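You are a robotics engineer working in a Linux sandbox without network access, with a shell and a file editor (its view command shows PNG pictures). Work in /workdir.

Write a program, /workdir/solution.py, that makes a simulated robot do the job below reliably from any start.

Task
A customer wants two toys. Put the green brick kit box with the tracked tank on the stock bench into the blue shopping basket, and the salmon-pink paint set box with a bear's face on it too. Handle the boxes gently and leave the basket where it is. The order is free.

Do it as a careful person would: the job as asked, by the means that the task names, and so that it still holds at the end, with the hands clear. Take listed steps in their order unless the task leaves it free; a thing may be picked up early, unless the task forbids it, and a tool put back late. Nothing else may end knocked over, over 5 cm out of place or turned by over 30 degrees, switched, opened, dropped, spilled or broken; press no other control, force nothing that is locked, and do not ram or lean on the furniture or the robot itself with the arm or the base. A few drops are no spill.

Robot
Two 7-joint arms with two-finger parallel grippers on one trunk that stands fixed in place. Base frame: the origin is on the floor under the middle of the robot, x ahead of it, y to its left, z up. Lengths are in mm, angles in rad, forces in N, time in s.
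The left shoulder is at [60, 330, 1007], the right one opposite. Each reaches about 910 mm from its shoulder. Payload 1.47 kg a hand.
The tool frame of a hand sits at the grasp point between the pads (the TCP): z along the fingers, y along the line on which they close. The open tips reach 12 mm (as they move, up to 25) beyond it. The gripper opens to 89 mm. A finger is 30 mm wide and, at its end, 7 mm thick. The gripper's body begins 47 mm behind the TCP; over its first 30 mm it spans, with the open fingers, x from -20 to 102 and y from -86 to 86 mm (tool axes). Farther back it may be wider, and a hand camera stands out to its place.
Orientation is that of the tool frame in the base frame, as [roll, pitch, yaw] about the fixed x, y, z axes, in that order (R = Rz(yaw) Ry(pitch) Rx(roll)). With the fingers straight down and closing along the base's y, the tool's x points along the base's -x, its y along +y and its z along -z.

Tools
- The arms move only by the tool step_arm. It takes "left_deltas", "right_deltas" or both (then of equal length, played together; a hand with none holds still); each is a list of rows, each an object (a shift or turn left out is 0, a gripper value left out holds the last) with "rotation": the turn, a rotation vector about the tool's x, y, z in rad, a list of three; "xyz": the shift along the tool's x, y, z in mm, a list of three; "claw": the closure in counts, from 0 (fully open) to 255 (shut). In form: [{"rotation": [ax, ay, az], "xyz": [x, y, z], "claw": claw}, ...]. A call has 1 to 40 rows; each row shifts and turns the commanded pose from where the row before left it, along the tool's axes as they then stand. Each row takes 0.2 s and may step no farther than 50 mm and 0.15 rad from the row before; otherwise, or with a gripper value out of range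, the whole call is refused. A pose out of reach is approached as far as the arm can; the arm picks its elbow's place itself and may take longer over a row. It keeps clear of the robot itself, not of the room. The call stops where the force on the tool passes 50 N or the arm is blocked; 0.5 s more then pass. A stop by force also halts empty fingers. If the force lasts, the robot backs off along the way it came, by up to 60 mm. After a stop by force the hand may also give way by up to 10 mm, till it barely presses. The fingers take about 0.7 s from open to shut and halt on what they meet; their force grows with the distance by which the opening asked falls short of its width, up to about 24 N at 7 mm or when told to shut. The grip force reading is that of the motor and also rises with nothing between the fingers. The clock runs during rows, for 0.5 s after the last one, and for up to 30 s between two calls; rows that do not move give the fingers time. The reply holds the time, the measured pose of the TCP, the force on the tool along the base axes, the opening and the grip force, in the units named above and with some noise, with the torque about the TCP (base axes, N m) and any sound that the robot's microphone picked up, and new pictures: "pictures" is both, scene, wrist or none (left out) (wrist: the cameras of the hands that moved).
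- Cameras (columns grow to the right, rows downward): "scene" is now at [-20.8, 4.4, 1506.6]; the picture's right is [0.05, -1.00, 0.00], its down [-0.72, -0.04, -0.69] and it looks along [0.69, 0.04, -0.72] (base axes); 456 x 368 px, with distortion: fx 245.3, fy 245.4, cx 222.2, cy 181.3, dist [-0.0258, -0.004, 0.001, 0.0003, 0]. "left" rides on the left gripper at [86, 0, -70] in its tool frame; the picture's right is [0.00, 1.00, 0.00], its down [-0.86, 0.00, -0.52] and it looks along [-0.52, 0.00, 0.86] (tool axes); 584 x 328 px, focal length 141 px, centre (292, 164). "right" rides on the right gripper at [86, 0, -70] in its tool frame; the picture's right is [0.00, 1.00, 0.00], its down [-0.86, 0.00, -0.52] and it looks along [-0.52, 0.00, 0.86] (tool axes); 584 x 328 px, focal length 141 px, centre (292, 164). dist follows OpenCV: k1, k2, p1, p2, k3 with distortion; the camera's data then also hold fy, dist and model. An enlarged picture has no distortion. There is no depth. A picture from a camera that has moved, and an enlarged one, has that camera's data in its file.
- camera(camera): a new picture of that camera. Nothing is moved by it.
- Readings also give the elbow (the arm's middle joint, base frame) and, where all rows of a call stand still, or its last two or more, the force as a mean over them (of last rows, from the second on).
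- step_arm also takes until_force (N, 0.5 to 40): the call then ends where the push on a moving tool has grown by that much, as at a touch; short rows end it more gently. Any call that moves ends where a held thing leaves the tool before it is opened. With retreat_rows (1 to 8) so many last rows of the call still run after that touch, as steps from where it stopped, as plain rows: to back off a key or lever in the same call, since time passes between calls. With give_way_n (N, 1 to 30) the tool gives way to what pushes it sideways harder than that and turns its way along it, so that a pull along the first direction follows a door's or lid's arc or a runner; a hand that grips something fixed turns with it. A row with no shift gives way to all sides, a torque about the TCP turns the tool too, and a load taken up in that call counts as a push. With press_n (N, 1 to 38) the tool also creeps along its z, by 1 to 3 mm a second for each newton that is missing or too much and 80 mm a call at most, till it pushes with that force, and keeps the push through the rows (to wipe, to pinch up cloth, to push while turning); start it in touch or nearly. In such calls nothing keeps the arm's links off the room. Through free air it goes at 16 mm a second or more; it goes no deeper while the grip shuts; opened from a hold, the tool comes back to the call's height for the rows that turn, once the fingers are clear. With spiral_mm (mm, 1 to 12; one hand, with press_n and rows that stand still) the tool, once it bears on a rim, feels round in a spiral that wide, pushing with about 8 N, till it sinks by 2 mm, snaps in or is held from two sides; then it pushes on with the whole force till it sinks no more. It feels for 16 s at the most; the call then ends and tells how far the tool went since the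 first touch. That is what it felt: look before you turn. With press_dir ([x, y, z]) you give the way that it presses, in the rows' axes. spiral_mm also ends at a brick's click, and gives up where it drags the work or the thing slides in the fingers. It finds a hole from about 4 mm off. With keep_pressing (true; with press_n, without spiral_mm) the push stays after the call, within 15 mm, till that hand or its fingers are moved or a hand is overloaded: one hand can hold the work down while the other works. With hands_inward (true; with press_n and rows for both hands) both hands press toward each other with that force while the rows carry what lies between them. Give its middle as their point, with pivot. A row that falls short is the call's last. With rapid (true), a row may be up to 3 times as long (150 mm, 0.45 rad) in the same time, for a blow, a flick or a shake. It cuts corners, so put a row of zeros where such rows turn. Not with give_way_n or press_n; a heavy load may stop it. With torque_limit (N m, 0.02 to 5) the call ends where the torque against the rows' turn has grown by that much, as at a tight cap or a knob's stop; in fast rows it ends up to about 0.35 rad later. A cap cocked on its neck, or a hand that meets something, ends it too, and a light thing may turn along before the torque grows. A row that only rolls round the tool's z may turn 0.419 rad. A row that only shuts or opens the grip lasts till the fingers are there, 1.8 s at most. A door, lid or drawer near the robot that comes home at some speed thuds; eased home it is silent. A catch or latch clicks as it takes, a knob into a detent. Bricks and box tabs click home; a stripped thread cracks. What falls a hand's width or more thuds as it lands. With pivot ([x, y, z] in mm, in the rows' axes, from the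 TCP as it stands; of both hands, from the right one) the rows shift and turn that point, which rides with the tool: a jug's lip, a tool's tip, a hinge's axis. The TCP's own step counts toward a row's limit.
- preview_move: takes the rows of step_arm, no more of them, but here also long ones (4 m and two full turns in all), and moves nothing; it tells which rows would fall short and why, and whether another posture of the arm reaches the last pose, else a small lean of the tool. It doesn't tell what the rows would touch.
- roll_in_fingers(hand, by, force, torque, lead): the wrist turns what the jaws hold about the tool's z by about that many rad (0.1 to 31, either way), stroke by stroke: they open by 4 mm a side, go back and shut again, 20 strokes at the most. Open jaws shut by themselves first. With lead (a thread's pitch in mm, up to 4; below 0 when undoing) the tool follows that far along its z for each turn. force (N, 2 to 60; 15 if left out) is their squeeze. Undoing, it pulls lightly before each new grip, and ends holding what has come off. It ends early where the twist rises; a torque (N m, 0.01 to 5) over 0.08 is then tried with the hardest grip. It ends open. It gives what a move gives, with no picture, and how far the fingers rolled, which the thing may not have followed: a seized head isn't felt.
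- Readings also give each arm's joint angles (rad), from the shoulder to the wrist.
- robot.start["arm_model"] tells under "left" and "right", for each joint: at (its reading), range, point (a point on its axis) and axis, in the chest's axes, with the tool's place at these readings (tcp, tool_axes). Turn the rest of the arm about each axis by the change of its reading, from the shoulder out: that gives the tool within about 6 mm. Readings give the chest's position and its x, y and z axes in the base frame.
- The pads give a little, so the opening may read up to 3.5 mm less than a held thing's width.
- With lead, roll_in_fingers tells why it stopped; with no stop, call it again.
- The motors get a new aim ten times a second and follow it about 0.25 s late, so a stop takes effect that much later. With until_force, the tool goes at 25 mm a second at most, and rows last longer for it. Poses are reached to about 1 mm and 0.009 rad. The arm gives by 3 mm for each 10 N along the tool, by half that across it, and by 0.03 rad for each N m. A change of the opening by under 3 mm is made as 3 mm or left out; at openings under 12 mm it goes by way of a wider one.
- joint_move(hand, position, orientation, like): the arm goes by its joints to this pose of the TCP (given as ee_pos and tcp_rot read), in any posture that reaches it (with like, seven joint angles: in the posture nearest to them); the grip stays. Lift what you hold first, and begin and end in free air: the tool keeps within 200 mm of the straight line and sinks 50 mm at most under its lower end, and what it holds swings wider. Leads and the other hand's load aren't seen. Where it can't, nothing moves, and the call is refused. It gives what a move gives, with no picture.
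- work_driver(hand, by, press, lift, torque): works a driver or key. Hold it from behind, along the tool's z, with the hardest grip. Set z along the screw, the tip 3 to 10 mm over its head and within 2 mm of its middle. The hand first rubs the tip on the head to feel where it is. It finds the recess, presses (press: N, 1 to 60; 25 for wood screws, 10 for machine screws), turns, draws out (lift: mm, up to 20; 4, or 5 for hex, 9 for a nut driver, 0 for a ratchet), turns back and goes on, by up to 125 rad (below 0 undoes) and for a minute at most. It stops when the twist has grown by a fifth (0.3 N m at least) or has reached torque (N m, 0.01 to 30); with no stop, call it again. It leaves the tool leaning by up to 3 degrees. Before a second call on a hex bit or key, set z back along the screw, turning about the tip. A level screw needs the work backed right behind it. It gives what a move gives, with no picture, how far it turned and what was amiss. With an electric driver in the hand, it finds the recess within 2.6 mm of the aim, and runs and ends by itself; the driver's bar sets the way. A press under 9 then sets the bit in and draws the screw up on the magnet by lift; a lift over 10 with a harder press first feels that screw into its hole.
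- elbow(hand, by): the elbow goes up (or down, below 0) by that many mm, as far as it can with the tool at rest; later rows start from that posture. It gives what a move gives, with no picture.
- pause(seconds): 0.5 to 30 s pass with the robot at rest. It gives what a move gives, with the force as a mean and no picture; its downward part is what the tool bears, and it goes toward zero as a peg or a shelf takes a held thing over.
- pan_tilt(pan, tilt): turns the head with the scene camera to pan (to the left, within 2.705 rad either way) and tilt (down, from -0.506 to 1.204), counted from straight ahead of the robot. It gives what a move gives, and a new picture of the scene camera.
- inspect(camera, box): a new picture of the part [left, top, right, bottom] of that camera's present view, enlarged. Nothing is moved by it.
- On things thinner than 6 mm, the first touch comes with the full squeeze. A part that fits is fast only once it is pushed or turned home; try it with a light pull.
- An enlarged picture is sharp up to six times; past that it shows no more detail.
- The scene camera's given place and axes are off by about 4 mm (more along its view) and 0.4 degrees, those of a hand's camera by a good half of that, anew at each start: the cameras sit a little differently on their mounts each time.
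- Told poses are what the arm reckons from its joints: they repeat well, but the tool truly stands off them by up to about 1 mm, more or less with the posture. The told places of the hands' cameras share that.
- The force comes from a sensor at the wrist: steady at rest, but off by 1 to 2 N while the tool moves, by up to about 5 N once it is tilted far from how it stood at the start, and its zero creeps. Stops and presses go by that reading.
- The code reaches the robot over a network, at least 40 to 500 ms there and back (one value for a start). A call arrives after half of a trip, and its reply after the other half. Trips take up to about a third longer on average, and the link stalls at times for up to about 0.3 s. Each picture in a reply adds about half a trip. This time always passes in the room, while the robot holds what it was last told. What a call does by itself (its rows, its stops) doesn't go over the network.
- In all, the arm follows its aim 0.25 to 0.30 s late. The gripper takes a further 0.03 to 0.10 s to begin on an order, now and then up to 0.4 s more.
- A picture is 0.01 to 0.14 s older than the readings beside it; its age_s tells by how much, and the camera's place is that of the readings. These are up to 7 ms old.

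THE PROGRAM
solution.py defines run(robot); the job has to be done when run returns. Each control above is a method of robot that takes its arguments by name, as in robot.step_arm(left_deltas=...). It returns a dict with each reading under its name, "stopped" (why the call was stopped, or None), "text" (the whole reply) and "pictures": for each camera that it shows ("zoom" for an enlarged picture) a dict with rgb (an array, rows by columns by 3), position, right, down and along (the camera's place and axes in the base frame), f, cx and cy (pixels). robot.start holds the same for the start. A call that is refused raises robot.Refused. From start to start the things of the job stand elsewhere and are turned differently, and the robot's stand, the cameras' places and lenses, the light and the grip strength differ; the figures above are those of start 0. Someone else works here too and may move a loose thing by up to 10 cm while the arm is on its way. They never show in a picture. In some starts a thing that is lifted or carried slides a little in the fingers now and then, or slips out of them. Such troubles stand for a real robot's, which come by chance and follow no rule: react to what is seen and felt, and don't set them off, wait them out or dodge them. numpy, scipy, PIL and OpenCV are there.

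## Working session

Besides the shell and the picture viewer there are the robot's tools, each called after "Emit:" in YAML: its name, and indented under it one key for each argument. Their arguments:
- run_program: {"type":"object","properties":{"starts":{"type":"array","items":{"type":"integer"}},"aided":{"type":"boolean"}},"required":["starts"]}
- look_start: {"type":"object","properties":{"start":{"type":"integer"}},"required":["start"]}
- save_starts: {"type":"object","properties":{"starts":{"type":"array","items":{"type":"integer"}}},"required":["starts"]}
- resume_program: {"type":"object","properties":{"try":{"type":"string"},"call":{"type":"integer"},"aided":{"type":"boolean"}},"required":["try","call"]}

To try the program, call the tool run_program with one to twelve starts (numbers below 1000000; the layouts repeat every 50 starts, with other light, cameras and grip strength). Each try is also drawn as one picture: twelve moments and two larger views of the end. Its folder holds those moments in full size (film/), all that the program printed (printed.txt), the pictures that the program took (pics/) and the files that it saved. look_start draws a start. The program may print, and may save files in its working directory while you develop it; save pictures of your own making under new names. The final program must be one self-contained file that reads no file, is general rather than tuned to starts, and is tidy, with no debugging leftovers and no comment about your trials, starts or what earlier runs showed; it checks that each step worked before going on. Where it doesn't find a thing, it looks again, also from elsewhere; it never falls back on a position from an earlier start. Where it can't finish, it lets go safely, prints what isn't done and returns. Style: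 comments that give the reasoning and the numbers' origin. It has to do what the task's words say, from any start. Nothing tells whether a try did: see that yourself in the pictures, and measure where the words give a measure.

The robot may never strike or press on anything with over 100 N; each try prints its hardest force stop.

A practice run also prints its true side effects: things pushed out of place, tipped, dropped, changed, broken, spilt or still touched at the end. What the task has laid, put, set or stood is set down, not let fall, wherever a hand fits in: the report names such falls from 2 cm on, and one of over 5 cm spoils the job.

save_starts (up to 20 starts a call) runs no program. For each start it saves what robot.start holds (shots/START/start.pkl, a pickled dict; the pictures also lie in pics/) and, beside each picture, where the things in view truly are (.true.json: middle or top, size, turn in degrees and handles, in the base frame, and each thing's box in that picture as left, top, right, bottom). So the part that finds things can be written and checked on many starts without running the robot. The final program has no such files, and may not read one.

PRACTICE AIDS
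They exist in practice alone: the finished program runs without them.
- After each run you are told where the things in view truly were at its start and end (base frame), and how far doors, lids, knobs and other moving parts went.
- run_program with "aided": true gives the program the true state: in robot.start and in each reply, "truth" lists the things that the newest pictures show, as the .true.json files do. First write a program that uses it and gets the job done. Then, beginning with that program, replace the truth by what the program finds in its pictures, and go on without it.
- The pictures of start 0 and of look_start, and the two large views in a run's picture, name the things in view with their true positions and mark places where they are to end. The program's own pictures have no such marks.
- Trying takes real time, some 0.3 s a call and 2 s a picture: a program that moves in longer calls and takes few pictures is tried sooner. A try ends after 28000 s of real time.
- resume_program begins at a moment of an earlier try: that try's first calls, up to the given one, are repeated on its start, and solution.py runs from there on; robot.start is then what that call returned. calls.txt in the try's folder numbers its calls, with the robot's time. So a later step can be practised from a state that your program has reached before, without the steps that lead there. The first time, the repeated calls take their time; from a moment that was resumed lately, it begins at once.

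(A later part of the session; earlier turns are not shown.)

Emit:
run_program:
  starts: [8]
  aided: true

```text
start 8: the program ran to its end; ended at 65 s after 33 calls; force stops 0; side effects: none; picture: runs/010_start8/film.png
truly, at the start (base frame, mm): brick kit box middle [480.0, -346.0, 900.0], turned 25.0 degrees; shopping basket middle [650.0, -50.0, 908.0], turned 0.0 degrees; craft kit box middle [604.0, 418.0, 905.0], turned -30.0 degrees; left basket handle middle [484.0, -50.0, 1021.0], turned to -0.0 degrees (shut 0.0, open 97.0)
truly, at the end (base frame, mm): brick kit box middle [480.0, -346.0, 900.0], turned 25.0 degrees; shopping basket middle [650.0, -50.0, 908.0], turned 0.0 degrees; craft kit box middle [542.0, 303.0, 826.0], turned -29.0 degrees
truly, parts that move: left basket handle turns from 0 (shut) to 97 (open) degrees: -0 at the start, -0 to -0 on the way, -0 at the end; right basket handle turns from 0 (shut) to 97 (open) degrees: -0 at the start, -0 to -0 on the way, -0 at the end; top bench drawer unit drawer slides from 0 (shut) to 475 (open) mm: 0 at the start, 0 to 0 on the way, 0 at the end
```

```bash
cd /workdir && grep -vE "agree|handles" runs/010_start8/printed.txt | grep -E "push|grip|free|truth" | cut -c1-170 | tail -22
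```

```text
        truth [('brick', [480.0, -346.0, 900.0], 25.0, 0), ('shopp', [650.0, -50.0, 908.0], 0.0, 0), ('craft', [604.0, 418.0, 905.0], -30.0, 0)]
        truth [('brick', [480.0, -346.0, 900.0], 25.0, 0), ('shopp', [650.0, -50.0, 908.0], 0.0, 0), ('craft', [604.0, 418.0, 905.0], -30.0, 0)]
free [604.9, 421.6, 1007.8] [0.0, 0.0, 0.3] 88.8 0.1
grip 51.0 [604.9, 421.4, 1007.9] [0.1, -0.6, 0.5] 54.0 6.9
   push [604.9, 421.2, 1007.8] [-1.3, -0.7, 4.6] 7.6
   push [604.8, 421.1, 1007.2] [-2.4, -0.8, 7.4] 7.2
   push [605.6, 421.1, 1004.8] [-2.0, -1.7, 8.2] 6.9
   push [605.3, 420.6, 1001.6] [-1.0, -1.6, 7.7] 7.0
   push [605.4, 420.3, 999.2] [-0.7, -1.7, 7.6] 5.5
grip 48.0 [604.2, 422.4, 1001.7] [0.1, -0.5, 0.5] 53.5 13.9
   push [604.2, 422.3, 1001.6] [-1.4, -0.4, 4.9] 14.4
   push [604.4, 422.3, 1001.6] [-2.7, -0.5, 8.8] 14.2
   push [604.6, 422.2, 1001.6] [-3.8, -0.6, 11.6] 14.1
   push [605.2, 422.2, 1001.3] [-4.8, -0.6, 14.7] 13.6
   push [605.4, 421.9, 999.2] [-3.3, -1.4, 15.0] 13.5
        truth [('brick', [480.0, -346.0, 900.0], 25.0, 0), ('shopp', [650.0, -50.0, 908.0], 0.0, 0), ('craft', [542.0, 303.0, 826.0], -29.0, 90)]
```

```bash
cd /workdir; ls; ls dev; cat dev/mk.sh; wc -l dev/p_*.py; cat dev/p_geom.py
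```

```text
dev
pics
runs
shots
solution.py
start0
base.py
col.py
colstat.py
logs.py
mk.sh
mont.py
p_aided.py
p_debug.py
p_geom.py
p_job.py
p_plan.py
p_see.py
rect.py
summ.sh
t_all.py
t_hand.py
t_handle.py
t_held.py
t_plan.py
t_see.py
t_show.py
x_fric.py
#!/bin/sh
cd /workdir
if [ "$1" = final ]; then cat dev/p_geom.py dev/p_see.py dev/p_plan.py dev/p_job.py > solution.py
else cat dev/p_geom.py dev/p_see.py dev/p_plan.py dev/p_job.py dev/p_debug.py $1 > solution.py; fi
python3 -c "import solution" && wc -l solution.py; rm -rf __pycache__
  169 dev/p_aided.py
   54 dev/p_debug.py
  144 dev/p_geom.py
  310 dev/p_job.py
  266 dev/p_plan.py
  258 dev/p_see.py
 1201 total
from collections import namedtuple
from dataclasses import dataclass, replace

import cv2
import numpy as np
from scipy.optimize import differential_evolution
from scipy.spatial.transform import Rotation

# ---------------------------------------------------------------------------
# The room and the robot (mm, rad, N)
# ---------------------------------------------------------------------------
UP = np.array([0., 0., 1.])
BENCH_Z = 800.                      # top of the stock bench

# The basket, measured in pictures taken from straight above it. Its walls
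# taper, and its two yellow handles lie folded on the rim.
FLOOR_Z = BENCH_Z + 3.
FLOOR_HALF = np.array([175., 110.])
MOUTH_HALF = np.array([208., 138.])
CORNER_RADIUS = 25.
RIM_Z = BENCH_Z + 230.              # highest point: the handles' hinges
CARRY_Z = RIM_Z + 35.               # a carried box's lowest corner: room for it to slide a little

SHOULDER = {"left": np.array([60., 330., 1007.]), "right": np.array([60., -330., 1007.])}
# From the arm model: the wrist joint lies 247 behind the TCP and 76 beside the
# tool's axis; upper arm and forearm span 649, of which the arm uses about 640.
WRIST_BACK, WRIST_ASIDE, ARM_SPAN = 247., 76., 636.

Toy = namedtuple("Toy", "name colour size weight")
BRICK_KIT = Toy("brick kit box", "green", (280., 60., 200.), 4.2)
PAINT_SET = Toy("paint set box", "salmon", (160., 53., 210.), 2.9)


def unit(v):
    return v / np.linalg.norm(v, axis=-1, keepdims=True)


def wrap(angle):
    return (angle + np.pi) % (2 * np.pi) - np.pi


def turn(rotvec):
    """Rotation matrices of rotation vectors, for any leading shape."""
    rotvec = np.asarray(rotvec, float)
    flat = Rotation.from_rotvec(rotvec.reshape(-1, 3)).as_matrix()
    return flat.reshape(rotvec.shape[:-1] + (3, 3))


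def yawed(yaw):
    return turn(np.asarray(yaw)[..., None] * UP)


@dataclass
class Pose:
    """A place and a turn; both may carry the same leading axes."""
    p: np.ndarray
    R: np.ndarray

    def __matmul__(self, other):
        return Pose(self.p + (self.R @ other.p[..., None])[..., 0], self.R @ other.R)

    def __getitem__(self, index):
        return Pose(self.p[index], self.R[index])

    def inverse(self):
        back = np.swapaxes(self.R, -1, -2)
        return Pose(-(back @ self.p[..., None])[..., 0], back)

    def place(self, points):
        return self.p[..., None, :] + points @ np.swapaxes(self.R, -1, -2)

    def local(self, points):
        return (points - self.p) @ self.R

    def shifted(self, by):
        return Pose(self.p + by, self.R)

    @property
    def yaw(self):
        return np.arctan2(self.R[..., 1, 0], self.R[..., 0, 0])


def upright(x, y, z, yaw):
    return Pose(np.stack(np.broadcast_arrays(x, y, z), -1).astype(float), yawed(yaw))


def pointing(yaw, tilt):
    """Tool axes with the camera toward yaw and the fingers tilted that way from straight down."""
    return yawed(yaw) @ turn([0., -tilt, 0.]) @ np.diag([1., -1., -1.])


def beyond_outline(points, half, radius=0.):
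    """How far points lie outside a rectangle or a block with rounded corners; below 0 inside."""
    beyond = np.abs(points) - (half - radius)
    return np.linalg.norm(np.maximum(beyond, 0), axis=-1) + np.minimum(beyond.max(-1), 0) - radius


@dataclass
class Box:
    """A toy's box. Its frame is in the middle of the face it rests on, with z up."""
    toy: Toy
    size: np.ndarray
    pose: Pose

    def distance(self, points):
        return beyond_outline(self.pose.local(points) - UP * self.size / 2, self.size / 2)

    @property
    def corners(self):
        return self.pose.place(box_points(self.size))

    @property
    def middle(self):
        return self.pose.p + self.pose.R[:, 2] * self.size[2] / 2


@dataclass
class Basket:
    """The basket. Its frame is in the middle of its floor, with x along its length."""
    pose: Pose

    def beyond_wall(self, points):
        """How far the points lie outside the inner wall at their own height."""
        local = self.pose.local(points)
        height = np.clip(local[..., 2:] / (RIM_Z - FLOOR_Z), 0, 1)
        return beyond_outline(local[..., :2], FLOOR_HALF + height * (MOUTH_HALF - FLOOR_HALF), CORNER_RADIUS)

    def holds(self, box):
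        """Whether the box is down in the basket, and doesn't lie on its rim."""
        return self.beyond_wall(box.middle) < 0 and box.middle[2] < RIM_Z - 20

    def distance(self, points):
        # Wall and handle together are 19 thick; the grips on the short ends stand out by 27 more.
        beyond = self.beyond_wall(points)
        thick = np.where(np.abs(self.pose.local(points)[..., 1]) < 65, 46., 19.)
        aside = np.maximum(-beyond, beyond - thick)
        above = points[..., 2] - RIM_Z
        return np.hypot(np.maximum(aside, 0), np.maximum(above, 0)) + np.minimum(np.maximum(aside, above), 0)


def box_points(size, counts=(2, 2, 2)):
    """A grid of points through a box, in its frame; by default its corners."""
    grid = np.meshgrid(*(np.linspace(-.5, .5, n) for n in counts), indexing="ij")
    return (np.stack(grid, -1).reshape(-1, 3) + UP / 2) * size
```

```bash
cd /workdir; cat dev/p_see.py
```

```text
# ---------------------------------------------------------------------------
# Seeing
#
# There is no depth, but the sizes are known. Each pixel is a ray with a colour,
# and a thing's pose is the one in which its model covers the rays of its own
# colour and none that show the bench behind it.
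# ---------------------------------------------------------------------------
WORK_AREA = np.array([[260., -680.], [1060., 580.]])     # opposite corners of the bench top in reach
WOOD = np.array([.28, -.52])        # log(R/G) and log(B/G) of the bench, without a colour cast
GRIPPER_ROW = 272                   # a hand camera sees the gripper's body from this row down
HANDLE_Z, HANDLE_HALF, HANDLE_CORNER = BENCH_Z + 222., np.array([219.5, 149.5]), 30.


def ramp(x, zero, one):
    return np.clip((x - zero) / (one - zero), 0, 1)


def within(points, area, margin=0.):
    return ((points[..., :2] > area[0] - margin) & (points[..., :2] < area[1] + margin)).all(-1)


class View:
    """A picture as a bundle of rays, each with the share of each colour that it sees.

    Colours are told by their ratios, which shade doesn't change, and relative to the
    bench's wood as this camera sees it, which takes out the cast.
    """

    def __init__(self, picture, wood=None):
        rgb = cv2.GaussianBlur(picture["rgb"].astype(np.float32), (0, 0), .6)
        rows, columns = np.indices(rgb.shape[:2]) + .5
        fx, fy = picture["f"], picture.get("fy", picture["f"])
        lens = np.array([[fx, 0, picture["cx"]], [0, fy, picture["cy"]], [0, 0, 1]])
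        flat = cv2.undistortPoints(np.dstack([columns, rows]).reshape(-1, 1, 2), lens, picture.get("dist"))
        self.origin = np.asarray(picture["position"], float)
        self.rays = unit(flat[:, 0] @ [picture["right"], picture["down"]] + picture["along"])

        log, bright, strongest = np.log(rgb + 4), rgb.mean(-1), rgb.max(-1)
        ratios = log[..., [0, 2]] - log[..., [1]]
        self.wood = wood or self.measure_wood(ratios.reshape(-1, 2), bright.ravel())
        red, blue = np.moveaxis(ratios - self.wood[0] + WOOD, -1, 0)
        # Measured (red, blue): green top (-.6, -.55), salmon top (.45, -.28), handles (.1, -1.1),
        # basket (.1, 1.3), white (.04, -.1), floor (-.02, -.25). The ramps lie between these.
        lit = ramp(strongest, 20, 35)
        salmon = ramp(red + blue, -.1, .04) * ramp(red, .18, .28) * ramp(blue, -.02, -.12) * ramp(strongest, 50, 80)
        green = ramp(red, -.08, -.22) * ramp(blue, -.08, -.22) * lit
        pale = ramp(red, .18, .12) * ramp(np.abs(blue + .14), .24, .16) * ramp(bright / self.wood[1], .85, 1.1)
        colours = {
            "green": green,
            # Wood seen through the basket's mesh blurs to specks of salmon.
            "salmon": cv2.morphologyEx(salmon, cv2.MORPH_OPEN, np.ones((3, 3))),
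            "yellow": ramp(red + blue, -.38, -.58) * ramp(np.abs(red - .1), .2, .12) * ramp(bright, 50, 90),
            "blue": ramp(blue, .1, .4) * ramp(red, -.3, -.15),
            "wood": ramp(np.hypot(red - WOOD[0], (blue - WOOD[1]) / 1.3), .17, .09) * lit,
            "white": pale * (1 - green),
            "dark": ramp(strongest, 55, 35),
        }
        on_hand = "dist" not in picture
        hidden = on_hand & (rows > GRIPPER_ROW)
        self.colours = {name: np.where(hidden, name == "dark", share).ravel() for name, share in colours.items()}

    def measure_wood(self, ratios, bright):
        """The ratios and the brightness that prevail on the bench top."""
        on_bench = within(self.at_height(BENCH_Z), WORK_AREA, -60.) & (bright > 70)
        wood = WOOD, 130.
        for radius in (.28, .15, .08):
            alike = on_bench & (np.linalg.norm(ratios - wood[0], axis=-1) < radius)
            if alike.sum() > 1000:
                wood = np.median(ratios[alike], 0), np.median(bright[alike])
        return wood

    def at_height(self, z, chosen=slice(None)):
        """Where the rays come down to z; far away for those that don't."""
        rays = self.rays[chosen]
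        return self.origin + rays * ((z - self.origin[2]) / np.minimum(rays[:, 2], -1e-3))[:, None]

    def covered_by(self, box, margin=0.):
        grown = box.pose.shifted(-margin * box.pose.R[:, 2])
        return np.isfinite(meeting(box.size + 2 * margin, grown[None], self.origin, self.rays)[0][0])


def some(chosen, count):
    """The indices of up to count of the chosen."""
    return np.random.default_rng(0).permutation(np.flatnonzero(chosen))[:count]


def scattered(middle, spread, count):
    return middle + np.random.default_rng(0).uniform(-1, 1, (count, len(spread))) * spread


def best_of(score, guesses, margin):
    """The parameters with the highest score, and that score, bred from the best of the guesses."""
    guesses = guesses[np.argsort(-score(guesses))[:40]]
    bounds = np.stack([guesses.min(0) - margin, guesses.max(0) + margin], 1)
    found = differential_evolution(lambda x: -score(x.T), bounds, strategy="randtobest1bin", init=guesses, seed=0,
                                   maxiter=10 * len(bounds), tol=0, recombination=.9, polish=False,
                                   vectorized=True, updating="deferred")
    return found.x, -found.fun


def meeting(size, poses, origin, rays):
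    """For each pose of a box and each ray: how far along it the box begins, and whether with its top."""
    start = np.float32(np.einsum("ni,nik->kn", origin - poses.p, poses.R) - (UP * size / 2)[:, None])
    pace = 1 / (np.float32(poses.R.transpose(2, 0, 1)) @ np.float32(rays.T) + 1e-9)
    middle, half = pace * -start[..., None], np.abs(pace) * np.float32(size / 2)[:, None, None]
    planes = middle - half
    enter, leave = planes.max(0), (middle + half).min(0)
    return np.where(leave > np.maximum(enter, 0), enter, np.inf), enter == planes[2]


def basket_depth(basket, origin, rays):
    """How far along each ray the basket's wall or floor is; 0 for rays that miss it."""
    depths = (np.linspace(RIM_Z, FLOOR_Z, 29) - origin[2]) / np.minimum(rays[:, 2:], -1e-3)
    beyond = basket.beyond_wall(origin + rays[:, None] * depths[..., None])
    met = (np.abs(beyond - 5) < 18) | (np.sign(beyond) != np.sign(beyond[:, :1]))
    met[:, -1] |= beyond[:, -1] < 0
    return np.where(met.any(1), depths[np.arange(len(rays)), met.argmax(1)], 0)


class Evidence:
    """What some rays of a view say for and against a toy's box covering them, in pixels."""

    def __init__(self, view, toy, basket, chosen, count=3000):
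        taken = some(chosen, count)
        seen = {name: share[taken] for name, share in view.colours.items()}
        self.origin, self.rays = view.origin, view.rays[taken]
        self.pixels = chosen.sum() / max(len(taken), 1)
        # Labels and glare are white and the fingers dark. The sides bear pictures in all
        # colours (the tank is partly yellow), while the top is plain.
        own = seen[toy.colour]
        behind = seen["wood"] + seen["blue"] + seen["yellow"] * (toy is not BRICK_KIT)
        rest = np.clip(1 - own - behind - seen["white"] - seen["dark"], 0, 1)
        self.on_side = own + .4 * seen["white"] + .2 * rest - behind
        self.on_top = self.on_side - .9 * rest
        # The basket speaks against a box only where the box would be in front of it.
        self.depth = np.full(len(taken), 1e4)
        of_basket = seen["blue"] + seen["yellow"] > .3
        self.depth[of_basket] = basket_depth(basket, self.origin, self.rays[of_basket])

    def score(self, size, poses):
        scores = []
        for k in range(0, len(poses.p), 50):
            depth, top = meeting(size, poses[k:k + 50], self.origin, self.rays)
            scores.append(np.where(depth < self.depth, np.where(top, self.on_top, self.on_side), 0).sum(1))
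        return np.concatenate(scores) * self.pixels


def plausibility(evidence, size, poses, basket):
    """The evidence for each pose of a box, less 40 pixels for each mm that it would cut into the basket's wall."""
    points = poses.place(box_points(size, (4, 2, 3)))
    beyond = np.where(points[..., 2] < RIM_Z, basket.beyond_wall(points), 0)
    cut = np.minimum(beyond.max(-1), -beyond.min(-1))
    return sum(e.score(size, poses) for e in evidence) - 40 * np.maximum(cut - 8, 0)


def agreement(views, box, basket):
    """How well the views show the box: the share of its colour less that of wood, and the pixels."""
    own = wood = count = 0
    for view in views:
        covered = view.covered_by(box)
        own += view.colours[box.toy.colour][covered].sum()
        wood += view.colours["wood"][covered].sum()
        count += np.clip(1 - view.colours["dark"] - view.colours["blue"], 0, 1)[covered].sum()
    return (own - wood) / max(count, 300)


def refit_box(views, box, basket, shift, swing):
    """The box at its best place and yaw near the given ones, and its score."""
    evidence = [Evidence(view, box.toy, basket, view.covered_by(box, shift + 20)) for view in views]

    def poses(x):
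        return Pose(box.pose.p + x * [1, 1, 0], yawed(x[:, 2]) @ box.pose.R)

    spread = np.array([shift, shift, swing])
    x, score = best_of(lambda x: plausibility(evidence, box.size, poses(x), basket),
                       scattered(0, spread, 400), spread / 2)
    return replace(box, pose=poses(x[None])[0]), score


def find_box(views, toy, basket):
    """The toy's box, anywhere on the bench or in the basket; None if the views don't show it."""
    size, rng = np.array(toy.size), np.random.default_rng(0)
    places, evidence = [], []
    for view in views:
        over_bench = within(view.at_height(BENCH_Z + 100), WORK_AREA, 100.)
        own = some(over_bench & (view.colours[toy.colour] > .5), 600)
        places.append(view.at_height(BENCH_Z + rng.uniform(40, 200, len(own)), own))
        evidence.append(Evidence(view, toy, basket, over_bench, 6000))
    places = np.concatenate(places)
    x, y, _ = places[within(places, WORK_AREA)].T
    if not len(x):
        return None
    guesses = upright(x, y, BENCH_Z, rng.uniform(0, np.pi, len(x)))
    scores = sum(e.score(size, guesses) for e in evidence)
    # Goods on the shelves have these colours too, so the best few places are tried.
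    found = []
    while len(found) < 4 and np.isfinite(scores.max()):
        guess = guesses[scores.argmax()]
        scores[np.linalg.norm(guesses.p - guess.p, axis=1) < 170] = -np.inf
        found.append(refit_box(views, Box(toy, size, guess), basket, 110., np.pi / 2)[0])
        if agreement(views, found[-1], basket) > .4:
            break
    box = max(found, key=lambda box: agreement(views, box, basket))
    box, _ = refit_box(views, box, basket, 25., .2)
    return box if agreement(views, box, basket) > .25 else None


def refit_held(view, box, tool, basket):
    """The box in the hand, where it can only slide and turn in the plane of the pads."""
    evidence = Evidence(view, box.toy, basket, view.covered_by(box, 25.), 4000)
    grip = box.pose.local(tool.p)

    def poses(x):
        R = turn(x[:, 3:] @ [[0, 1, 0], [0, 0, 1]])
        return box.pose @ Pose(grip + x[:, :3] - R @ grip, R)

    def score(x):
        # The brick kit's ends are out of the picture, so of equal fits the least slide is taken.
        share = evidence.score(box.size, poses(x)) / evidence.pixels / len(evidence.rays)
        return share - .006 * np.abs(x / [30, 30, 60, .6, .3]).sum(1)

    # The shift and the turn across the pads only take up the error of the camera's mount.
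    spread = np.array([8, 3, 25, .3, .02])
    x, _ = best_of(score, scattered([0, 0, -15, 0, 0], spread, 600), spread)
    return replace(box, pose=poses(x[None] * [1, 0, 1, 1, 0])[0])


def handle_points(view):
    """The yellow that a view shows at the handles' height, one point to each 4 mm square."""
    points = view.at_height(HANDLE_Z, view.colours["yellow"] > .5)[:, :2]
    return 4 * np.unique(np.round(points[within(points, WORK_AREA, 200.)] / 4), axis=0)


def fit_handles(points, guess, shift, swing):
    """The basket near a guess whose folded handles pass through most of the points, and how many."""
    middle, spread = np.append(guess.p[:2], guess.yaw), np.array([shift, shift, swing])
    points = points[some(np.linalg.norm(points - middle[:2], axis=1) < 420, 2000)]

    def score(x):
        local = (points - x[:, None, :2]) @ yawed(x[:, 2])[:, :2, :2]
        return (1 / (1 + (beyond_outline(local, HANDLE_HALF, HANDLE_CORNER) / 12) ** 2)).sum(1)

    (x, y, yaw), count = best_of(score, scattered(middle, spread, 600), spread / 4)
    return Basket(upright(x, y, FLOOR_Z, yaw)), count


def find_basket(view):
    """The basket, anywhere on the bench; None if the view doesn't show it."""
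    blue = view.at_height(BENCH_Z + 130, view.colours["blue"] > .9)
    blue = blue[within(blue, WORK_AREA)]
    if len(blue) < 500:
        return None
    points = handle_points(view)
    basket, count = max((fit_handles(points, upright(*np.median(blue, 0), yaw), 110., np.pi / 6)
                         for yaw in np.radians([-60, 0, 60])), key=lambda fit: fit[1])
    return basket if count > 120 else None      # seen whole, the handles give 230 and more
```

```bash
cd /workdir; cat dev/p_plan.py
```

```text
# ---------------------------------------------------------------------------
# Planning
#
# A box is gripped across its thickness from above and stays upright. It rises
# in a column over its place, crosses above the rim and sinks in a column in
# the basket. With the fingers straight down an arm reaches only 690 mm, so far
# places need a tilted hand, a grip nearer the box's end, or a box that leans
# toward the robot. Each of these has a cost, as has a narrow gap; the cheapest
# plan is taken.
# ---------------------------------------------------------------------------
PICK_GAP = 24.        # the fingers come down this much wider than the box ...
RELEASE_GAP = 12.     # ... and open by this much in the basket, where room is short
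STATIONS = np.linspace(0, 1, 6)     # where a column is checked, from its foot to its top

# (Sideways lean at a column's foot, lean toward the shoulder at its top.) The boxes tip
# at 14 degrees, so from 6 they settle back upright.
LEANS = np.radians([(foot, top) for foot in (0, 3, 6) for top in (0, 10, 20, 30) if top >= foot])


def hand_spheres(opening):
    """Spheres (x, y, z, radius in the tool frame) that cover the hand, from pictures of it."""
    side = opening / 2
    half = [(x, side + 6, z, 8) for x in (-9, 9) for z in (-10, 13)]                # finger
    half += [(0, side + 11, -27, 12), (0, side + 25, -44, 12), (0, side / 2 + 54, -62, 12)]  # linkage
    half += [(0, 28, -72, 27), (0, 18, -125, 37)]                                   # body
    middle = [(-42, 0, -103, 25), (90, 0, -86, 25), (0, 0, -190, 45), (0, 0, -250, 55)]  # block, camera, wrist
    return np.array(half + [(x, -y, z, r) for x, y, z, r in half] + middle, float)


def grips(box):
    """The ways to hold a box: for each tilt and place along it, the holds from deep to shallow."""
    length, _, height = box.size
    for tilt in np.radians([0, 15, 28, 38, 46, 53, 60]):
        for offset in length * np.array([0, .09, .18, .27]):
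            # As deep as the hand allows, 5 mm short of its inner links (17 aside, 36 behind
            # the TCP) and of its block (58 aside, 85 behind) where that is over the box.
            deepest = 36 * np.cos(tilt) - 17 * np.sin(tilt) - 5
            if offset + 58 * np.cos(tilt) + 85 * np.sin(tilt) < length / 2 + 12:
                deepest = min(deepest, 85 * np.cos(tilt) - 58 * np.sin(tilt) - 5)
            yield [Pose(np.array([-offset, 0, height - depth]), pointing(0., tilt))
                   for depth in np.arange(deepest, -3, -10)]


def grip_cost(box, hold):
    """A shallow grip leaves little room for sliding, and the pads hold about 0.4 N m."""
    return ((31 - box.size[2] + hold.p[2]) / 16) ** 2 + (hold.p[0] * box.toy.weight / 150) ** 2


def backed_off(tool, by=75.):
    """The pose from which the fingers come onto a box: above it and back along the fingers."""
    up = np.cross(tool.R[..., 1], np.cross(UP, tool.R[..., 1]))    # upward in the plane of the box
    return tool.shifted(by * unit(unit(up) - tool.R[..., 2]))


def resting(size, xy, z, R):
    """Poses of a box turned by R, the middle of its foot over xy and its lowest corner at z."""
    lowest = (box_points(size) @ R[..., 2, :, None]).min((-1, -2))
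    return Pose(np.stack(np.broadcast_arrays(xy[..., 0], xy[..., 1], z - lowest), -1), R)


def column(size, spots, leans, hand):
    """The poses of a box on its way up from upright spots; axes: spot, lean, station."""
    axis = unit(np.cross(UP, SHOULDER[hand] - spots.p))
    along = spots.R[..., 0]
    roll_axis = along * np.sign((axis * along).sum(-1, keepdims=True))
    foot = roll_axis[:, None, None] * leans[:, 0, None, None]
    top = axis[:, None, None] * leans[:, 1, None, None]
    R = turn(foot + (top - foot) * STATIONS[:, None]) @ spots.R[:, None, None]
    z = spots.p[:, None, None, 2]
    return resting(size, spots.p[:, None, None, :2], z + (CARRY_Z - z) * STATIONS, R)


def wrist_place(tool, hand):
    """Where the wrist joint is, with the arm bent toward it the short way."""
    fingers = tool.R[..., 2]
    behind = tool.p - WRIST_BACK * fingers
    home = SHOULDER[hand] - behind
    return behind + WRIST_ASIDE * unit(home - fingers * (home * fingers).sum(-1, keepdims=True))


def arm_span(tool, hand):
    return np.linalg.norm(wrist_place(tool, hand) - SHOULDER[hand], axis=-1)


def drawn_in(tool, hand):
    """The pose, moved level toward the shoulder until it is well in reach."""
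    while arm_span(tool, hand) > ARM_SPAN - 10 and np.hypot(*(tool.p - SHOULDER[hand])[:2]) > 300:
        tool = tool.shifted(5 * unit((SHOULDER[hand] - tool.p) * [1, 1, 0]))
    return tool


def forearm_points(tool, hand):
    """The wrist and two points toward the elbow, which stands up from the line to the shoulder."""
    wrist = wrist_place(tool, hand)
    rise = np.sqrt(np.maximum(649 ** 2 - arm_span(tool, hand) ** 2, 0)) / 2
    elbow = (wrist + SHOULDER[hand]) / 2 + .7 * rise[..., None] * UP
    return np.stack([wrist + share * (elbow - wrist) for share in (0, .3, .6)], -2)


def reach_cost(tool, hand):
    """Grows toward the stretched arm and toward the folded one (which spans 140)."""
    span = arm_span(tool, hand)
    cost = (np.maximum(span - 585, 0) / 35) ** 2 + (np.maximum(290 - span, 0) / 50) ** 2
    return np.where(span > ARM_SPAN, np.inf, cost)


def gap_cost(gap):
    """Places are known to about 4 mm; from 28 on a gap is no concern."""
    return np.where(gap < 4, np.inf, (np.maximum(28 - gap, 0) / 9) ** 2)


def clearance(points, obstacles, radius=0.):
    return np.min([(thing.distance(points) - radius).min(-1) for thing in obstacles], 0)


def column_costs(box, spots, holds, hand, obstacles, picking):
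    """The cost of each spot with each hold, and the lean that gives it."""
    poses = column(box.size, spots, LEANS, hand)
    edges = box_points(box.size, (7, 2, 4) if picking else (2, 2, 5))
    gap = clearance(poses.place(edges), obstacles).min(-1)
    if picking:
        # It may stand as close to its neighbour as it likes, as long as it comes no closer.
        gap = gap + np.maximum(12 - clearance(box.pose.place(edges), obstacles), 0)
    # The last joint turns 175 degrees either way from the camera facing outward.
    outward = spots.p - SHOULDER[hand]
    twist = np.abs(wrap(spots.yaw - np.arctan2(outward[:, 1], outward[:, 0])))
    base = gap_cost(gap) + np.where(twist > 2.1, np.inf, .15 * twist ** 2)[:, None] + LEANS[:, 1] / .17
    base += np.where(picking & (LEANS[:, 0] > 0), np.inf, LEANS[:, 0] / .02)
    spheres = hand_spheres(box.size[1] + (PICK_GAP if picking else RELEASE_GAP))
    costs = np.full((len(holds),) + base.shape, np.inf)
    open_ways = np.nonzero(np.isfinite(base))
    poses, base = poses[open_ways], base[open_ways]
    for cost, hold in zip(costs, holds):
        tool = poses @ hold
        total = base + reach_cost(tool, hand).max(-1)
        near = np.isfinite(total)
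        foot = tool[near, 0]
        gap = clearance(forearm_points(foot, hand), obstacles, 55.)
        for pose in (foot, backed_off(foot, 35.)):
            gap = np.minimum(gap, clearance(pose.place(spheres[:, :3]), obstacles, spheres[:, 3]))
        total[near] += .5 * gap_cost(gap + 4)
        cost[open_ways] = total
    return costs.min(-1).T, costs.argmin(-1).T


def basket_spots(size, basket):
    """Upright poses of a box all over the basket's floor, at least 6 mm from its edge."""
    spots = []
    for yaw in np.radians(np.arange(0, 360, 7.5 if size[0] > 2 * FLOOR_HALF[1] else 15.)):
        room = FLOOR_HALF - 6 - np.abs(yawed(yaw)[:2, :2]) @ size[:2] / 2
        if room.min() > 0:
            x, y = (np.linspace(-r, r, 1 + 2 * min(int(r / 6) + 1, 6)) for r in room)
            spots += [(a, b, yaw) for a in x for b in y]
    x, y, yaw = np.array(spots).T
    return basket.pose @ upright(x, y, 0., yaw)


def footprint_gaps(a, half_a, b, half_b):
    """The gap between each rectangle a and each rectangle b, along the best separating axis."""
    apart = b.p[None, :, :2] - a.p[:, None, :2]
    between = b.yaw[None, :] - a.yaw[:, None]
    cos, sin = np.abs(np.cos(between)), np.abs(np.sin(between))
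    gaps = []
    for axes, own, other in ((a.R[:, None], half_a, half_b), (b.R[None, :], half_b, half_a)):
        for k in (0, 1):
            gaps.append(np.abs((apart * axes[..., :2, k]).sum(-1)) - own[k] - other[k] * cos - other[1 - k] * sin)
    return np.max(gaps, 0)


@dataclass
class Pick:
    hand: str
    hold: Pose          # the tool in the box's frame
    pose: Pose          # the box once gripped, its x toward the hand camera's side
    lean: int
    cost: float


@dataclass
class Place:
    pick: Pick
    pose: Pose          # the box where it is to stand
    lean: int
    cost: float         # with that of the pick


def gripped_pose(box, hold, yaw):
    """The box turned to yaw about the point where it is held."""
    flip = np.pi * (np.abs(wrap(yaw - box.pose.yaw)) > np.pi / 2)
    point = (box.pose @ upright(0., 0., 0., flip) @ hold).p
    return Pose(point - yawed(yaw) @ hold.p, yawed(yaw))


def picks_of(box, hand, obstacles):
    """For each hold that can be taken, the cheapest way to take it."""
    # Open fingers fit over a box that is askew by up to 0.4 rad and turn it as they shut.
    # That brings a far box which stands across the arm into reach.
    askew = np.tile([0, -.2, .2, -.4, .4], 2)
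    yaws = box.pose.yaw + askew + np.repeat([0, np.pi], 5)
    picks = []
    for holds in filter(None, grips(box)):
        poses = gripped_pose(box, holds[0], yaws)
        costs, leans = column_costs(box, poses, holds, hand, obstacles, True)
        costs += 35 * np.abs(askew)[:, None] + [grip_cost(box, hold) for hold in holds]
        k, h = np.unravel_index(costs.argmin(), costs.shape)
        if np.isfinite(costs[k, h]):
            picks.append(Pick(hand, holds[h], poses[k], leans[k, h], costs[k, h]))
    return picks


def places_of(box, picks, basket, others):
    """For each spot in the basket that one of these picks (of one hand) can serve, the cheapest way."""
    if not picks:
        return []
    spots = basket_spots(box.size, basket)
    crowding = np.zeros(len(spots.p))
    for other in others:
        crowding += gap_cost(footprint_gaps(spots, box.size[:2] / 2, other.pose[None], other.size[:2] / 2)[:, 0] - 3)
    spots, crowding = spots[np.isfinite(crowding)], crowding[np.isfinite(crowding)]
    if not len(crowding):
        return []
    costs, leans = column_costs(box, spots, [pick.hold for pick in picks], picks[0].hand, [basket] + others, False)
    costs += crowding[:, None] + [pick.cost for pick in picks]
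    return [Place(picks[k], spots[s], leans[s, k], costs[s, k])
            for s, k in enumerate(costs.argmin(1)) if np.isfinite(costs[s, k])]


def stacked(poses):
    return Pose(np.array([pose.p for pose in poses]), np.array([pose.R for pose in poses]))


def leaving_room(plans, box, next_plans, next_box):
    """Each plan's cost together with that of the best plan that it leaves for the next box."""
    spots = stacked([plan.pose for plan in plans])
    next_spots = stacked([plan.pose for plan in next_plans])
    fingers = Pose(stacked([plan.pose @ plan.pick.hold for plan in next_plans]).p, next_spots.R)
    finger_half = np.array([30., (next_box.size[1] + RELEASE_GAP) / 2 + 18])
    half = box.size[:2] / 2
    cost = (gap_cost(footprint_gaps(spots, half, next_spots, next_box.size[:2] / 2) - 3)
            + .5 * gap_cost(footprint_gaps(spots, half, fingers, finger_half) - 3)
            + [plan.cost for plan in next_plans])
    return cost.min(1) + [plan.cost for plan in plans]


def plans_for(box, basket, others):
    """All ways to bring a box into the basket with the nearer hand or, failing that, the other."""
    for hand in sorted(SHOULDER, key=lambda hand: np.linalg.norm(SHOULDER[hand] - box.middle)):
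        plans = places_of(box, picks_of(box, hand, [basket] + others), basket, others)
        if plans:
            break
    return plans


def best_plan(box, basket, others):
    """The cheapest way for this box that leaves room for one that is still to come; None if there is none."""
    plans = plans_for(box, basket, others)
    if not plans:
        return None
    costs = np.array([plan.cost for plan in plans])
    for other in others:
        later = [] if basket.holds(other) else plans_for(other, basket, [])
        if later:
            costs = np.minimum(leaving_room(plans, box, later, other), costs + 1000)
    return plans[costs.argmin()]
```

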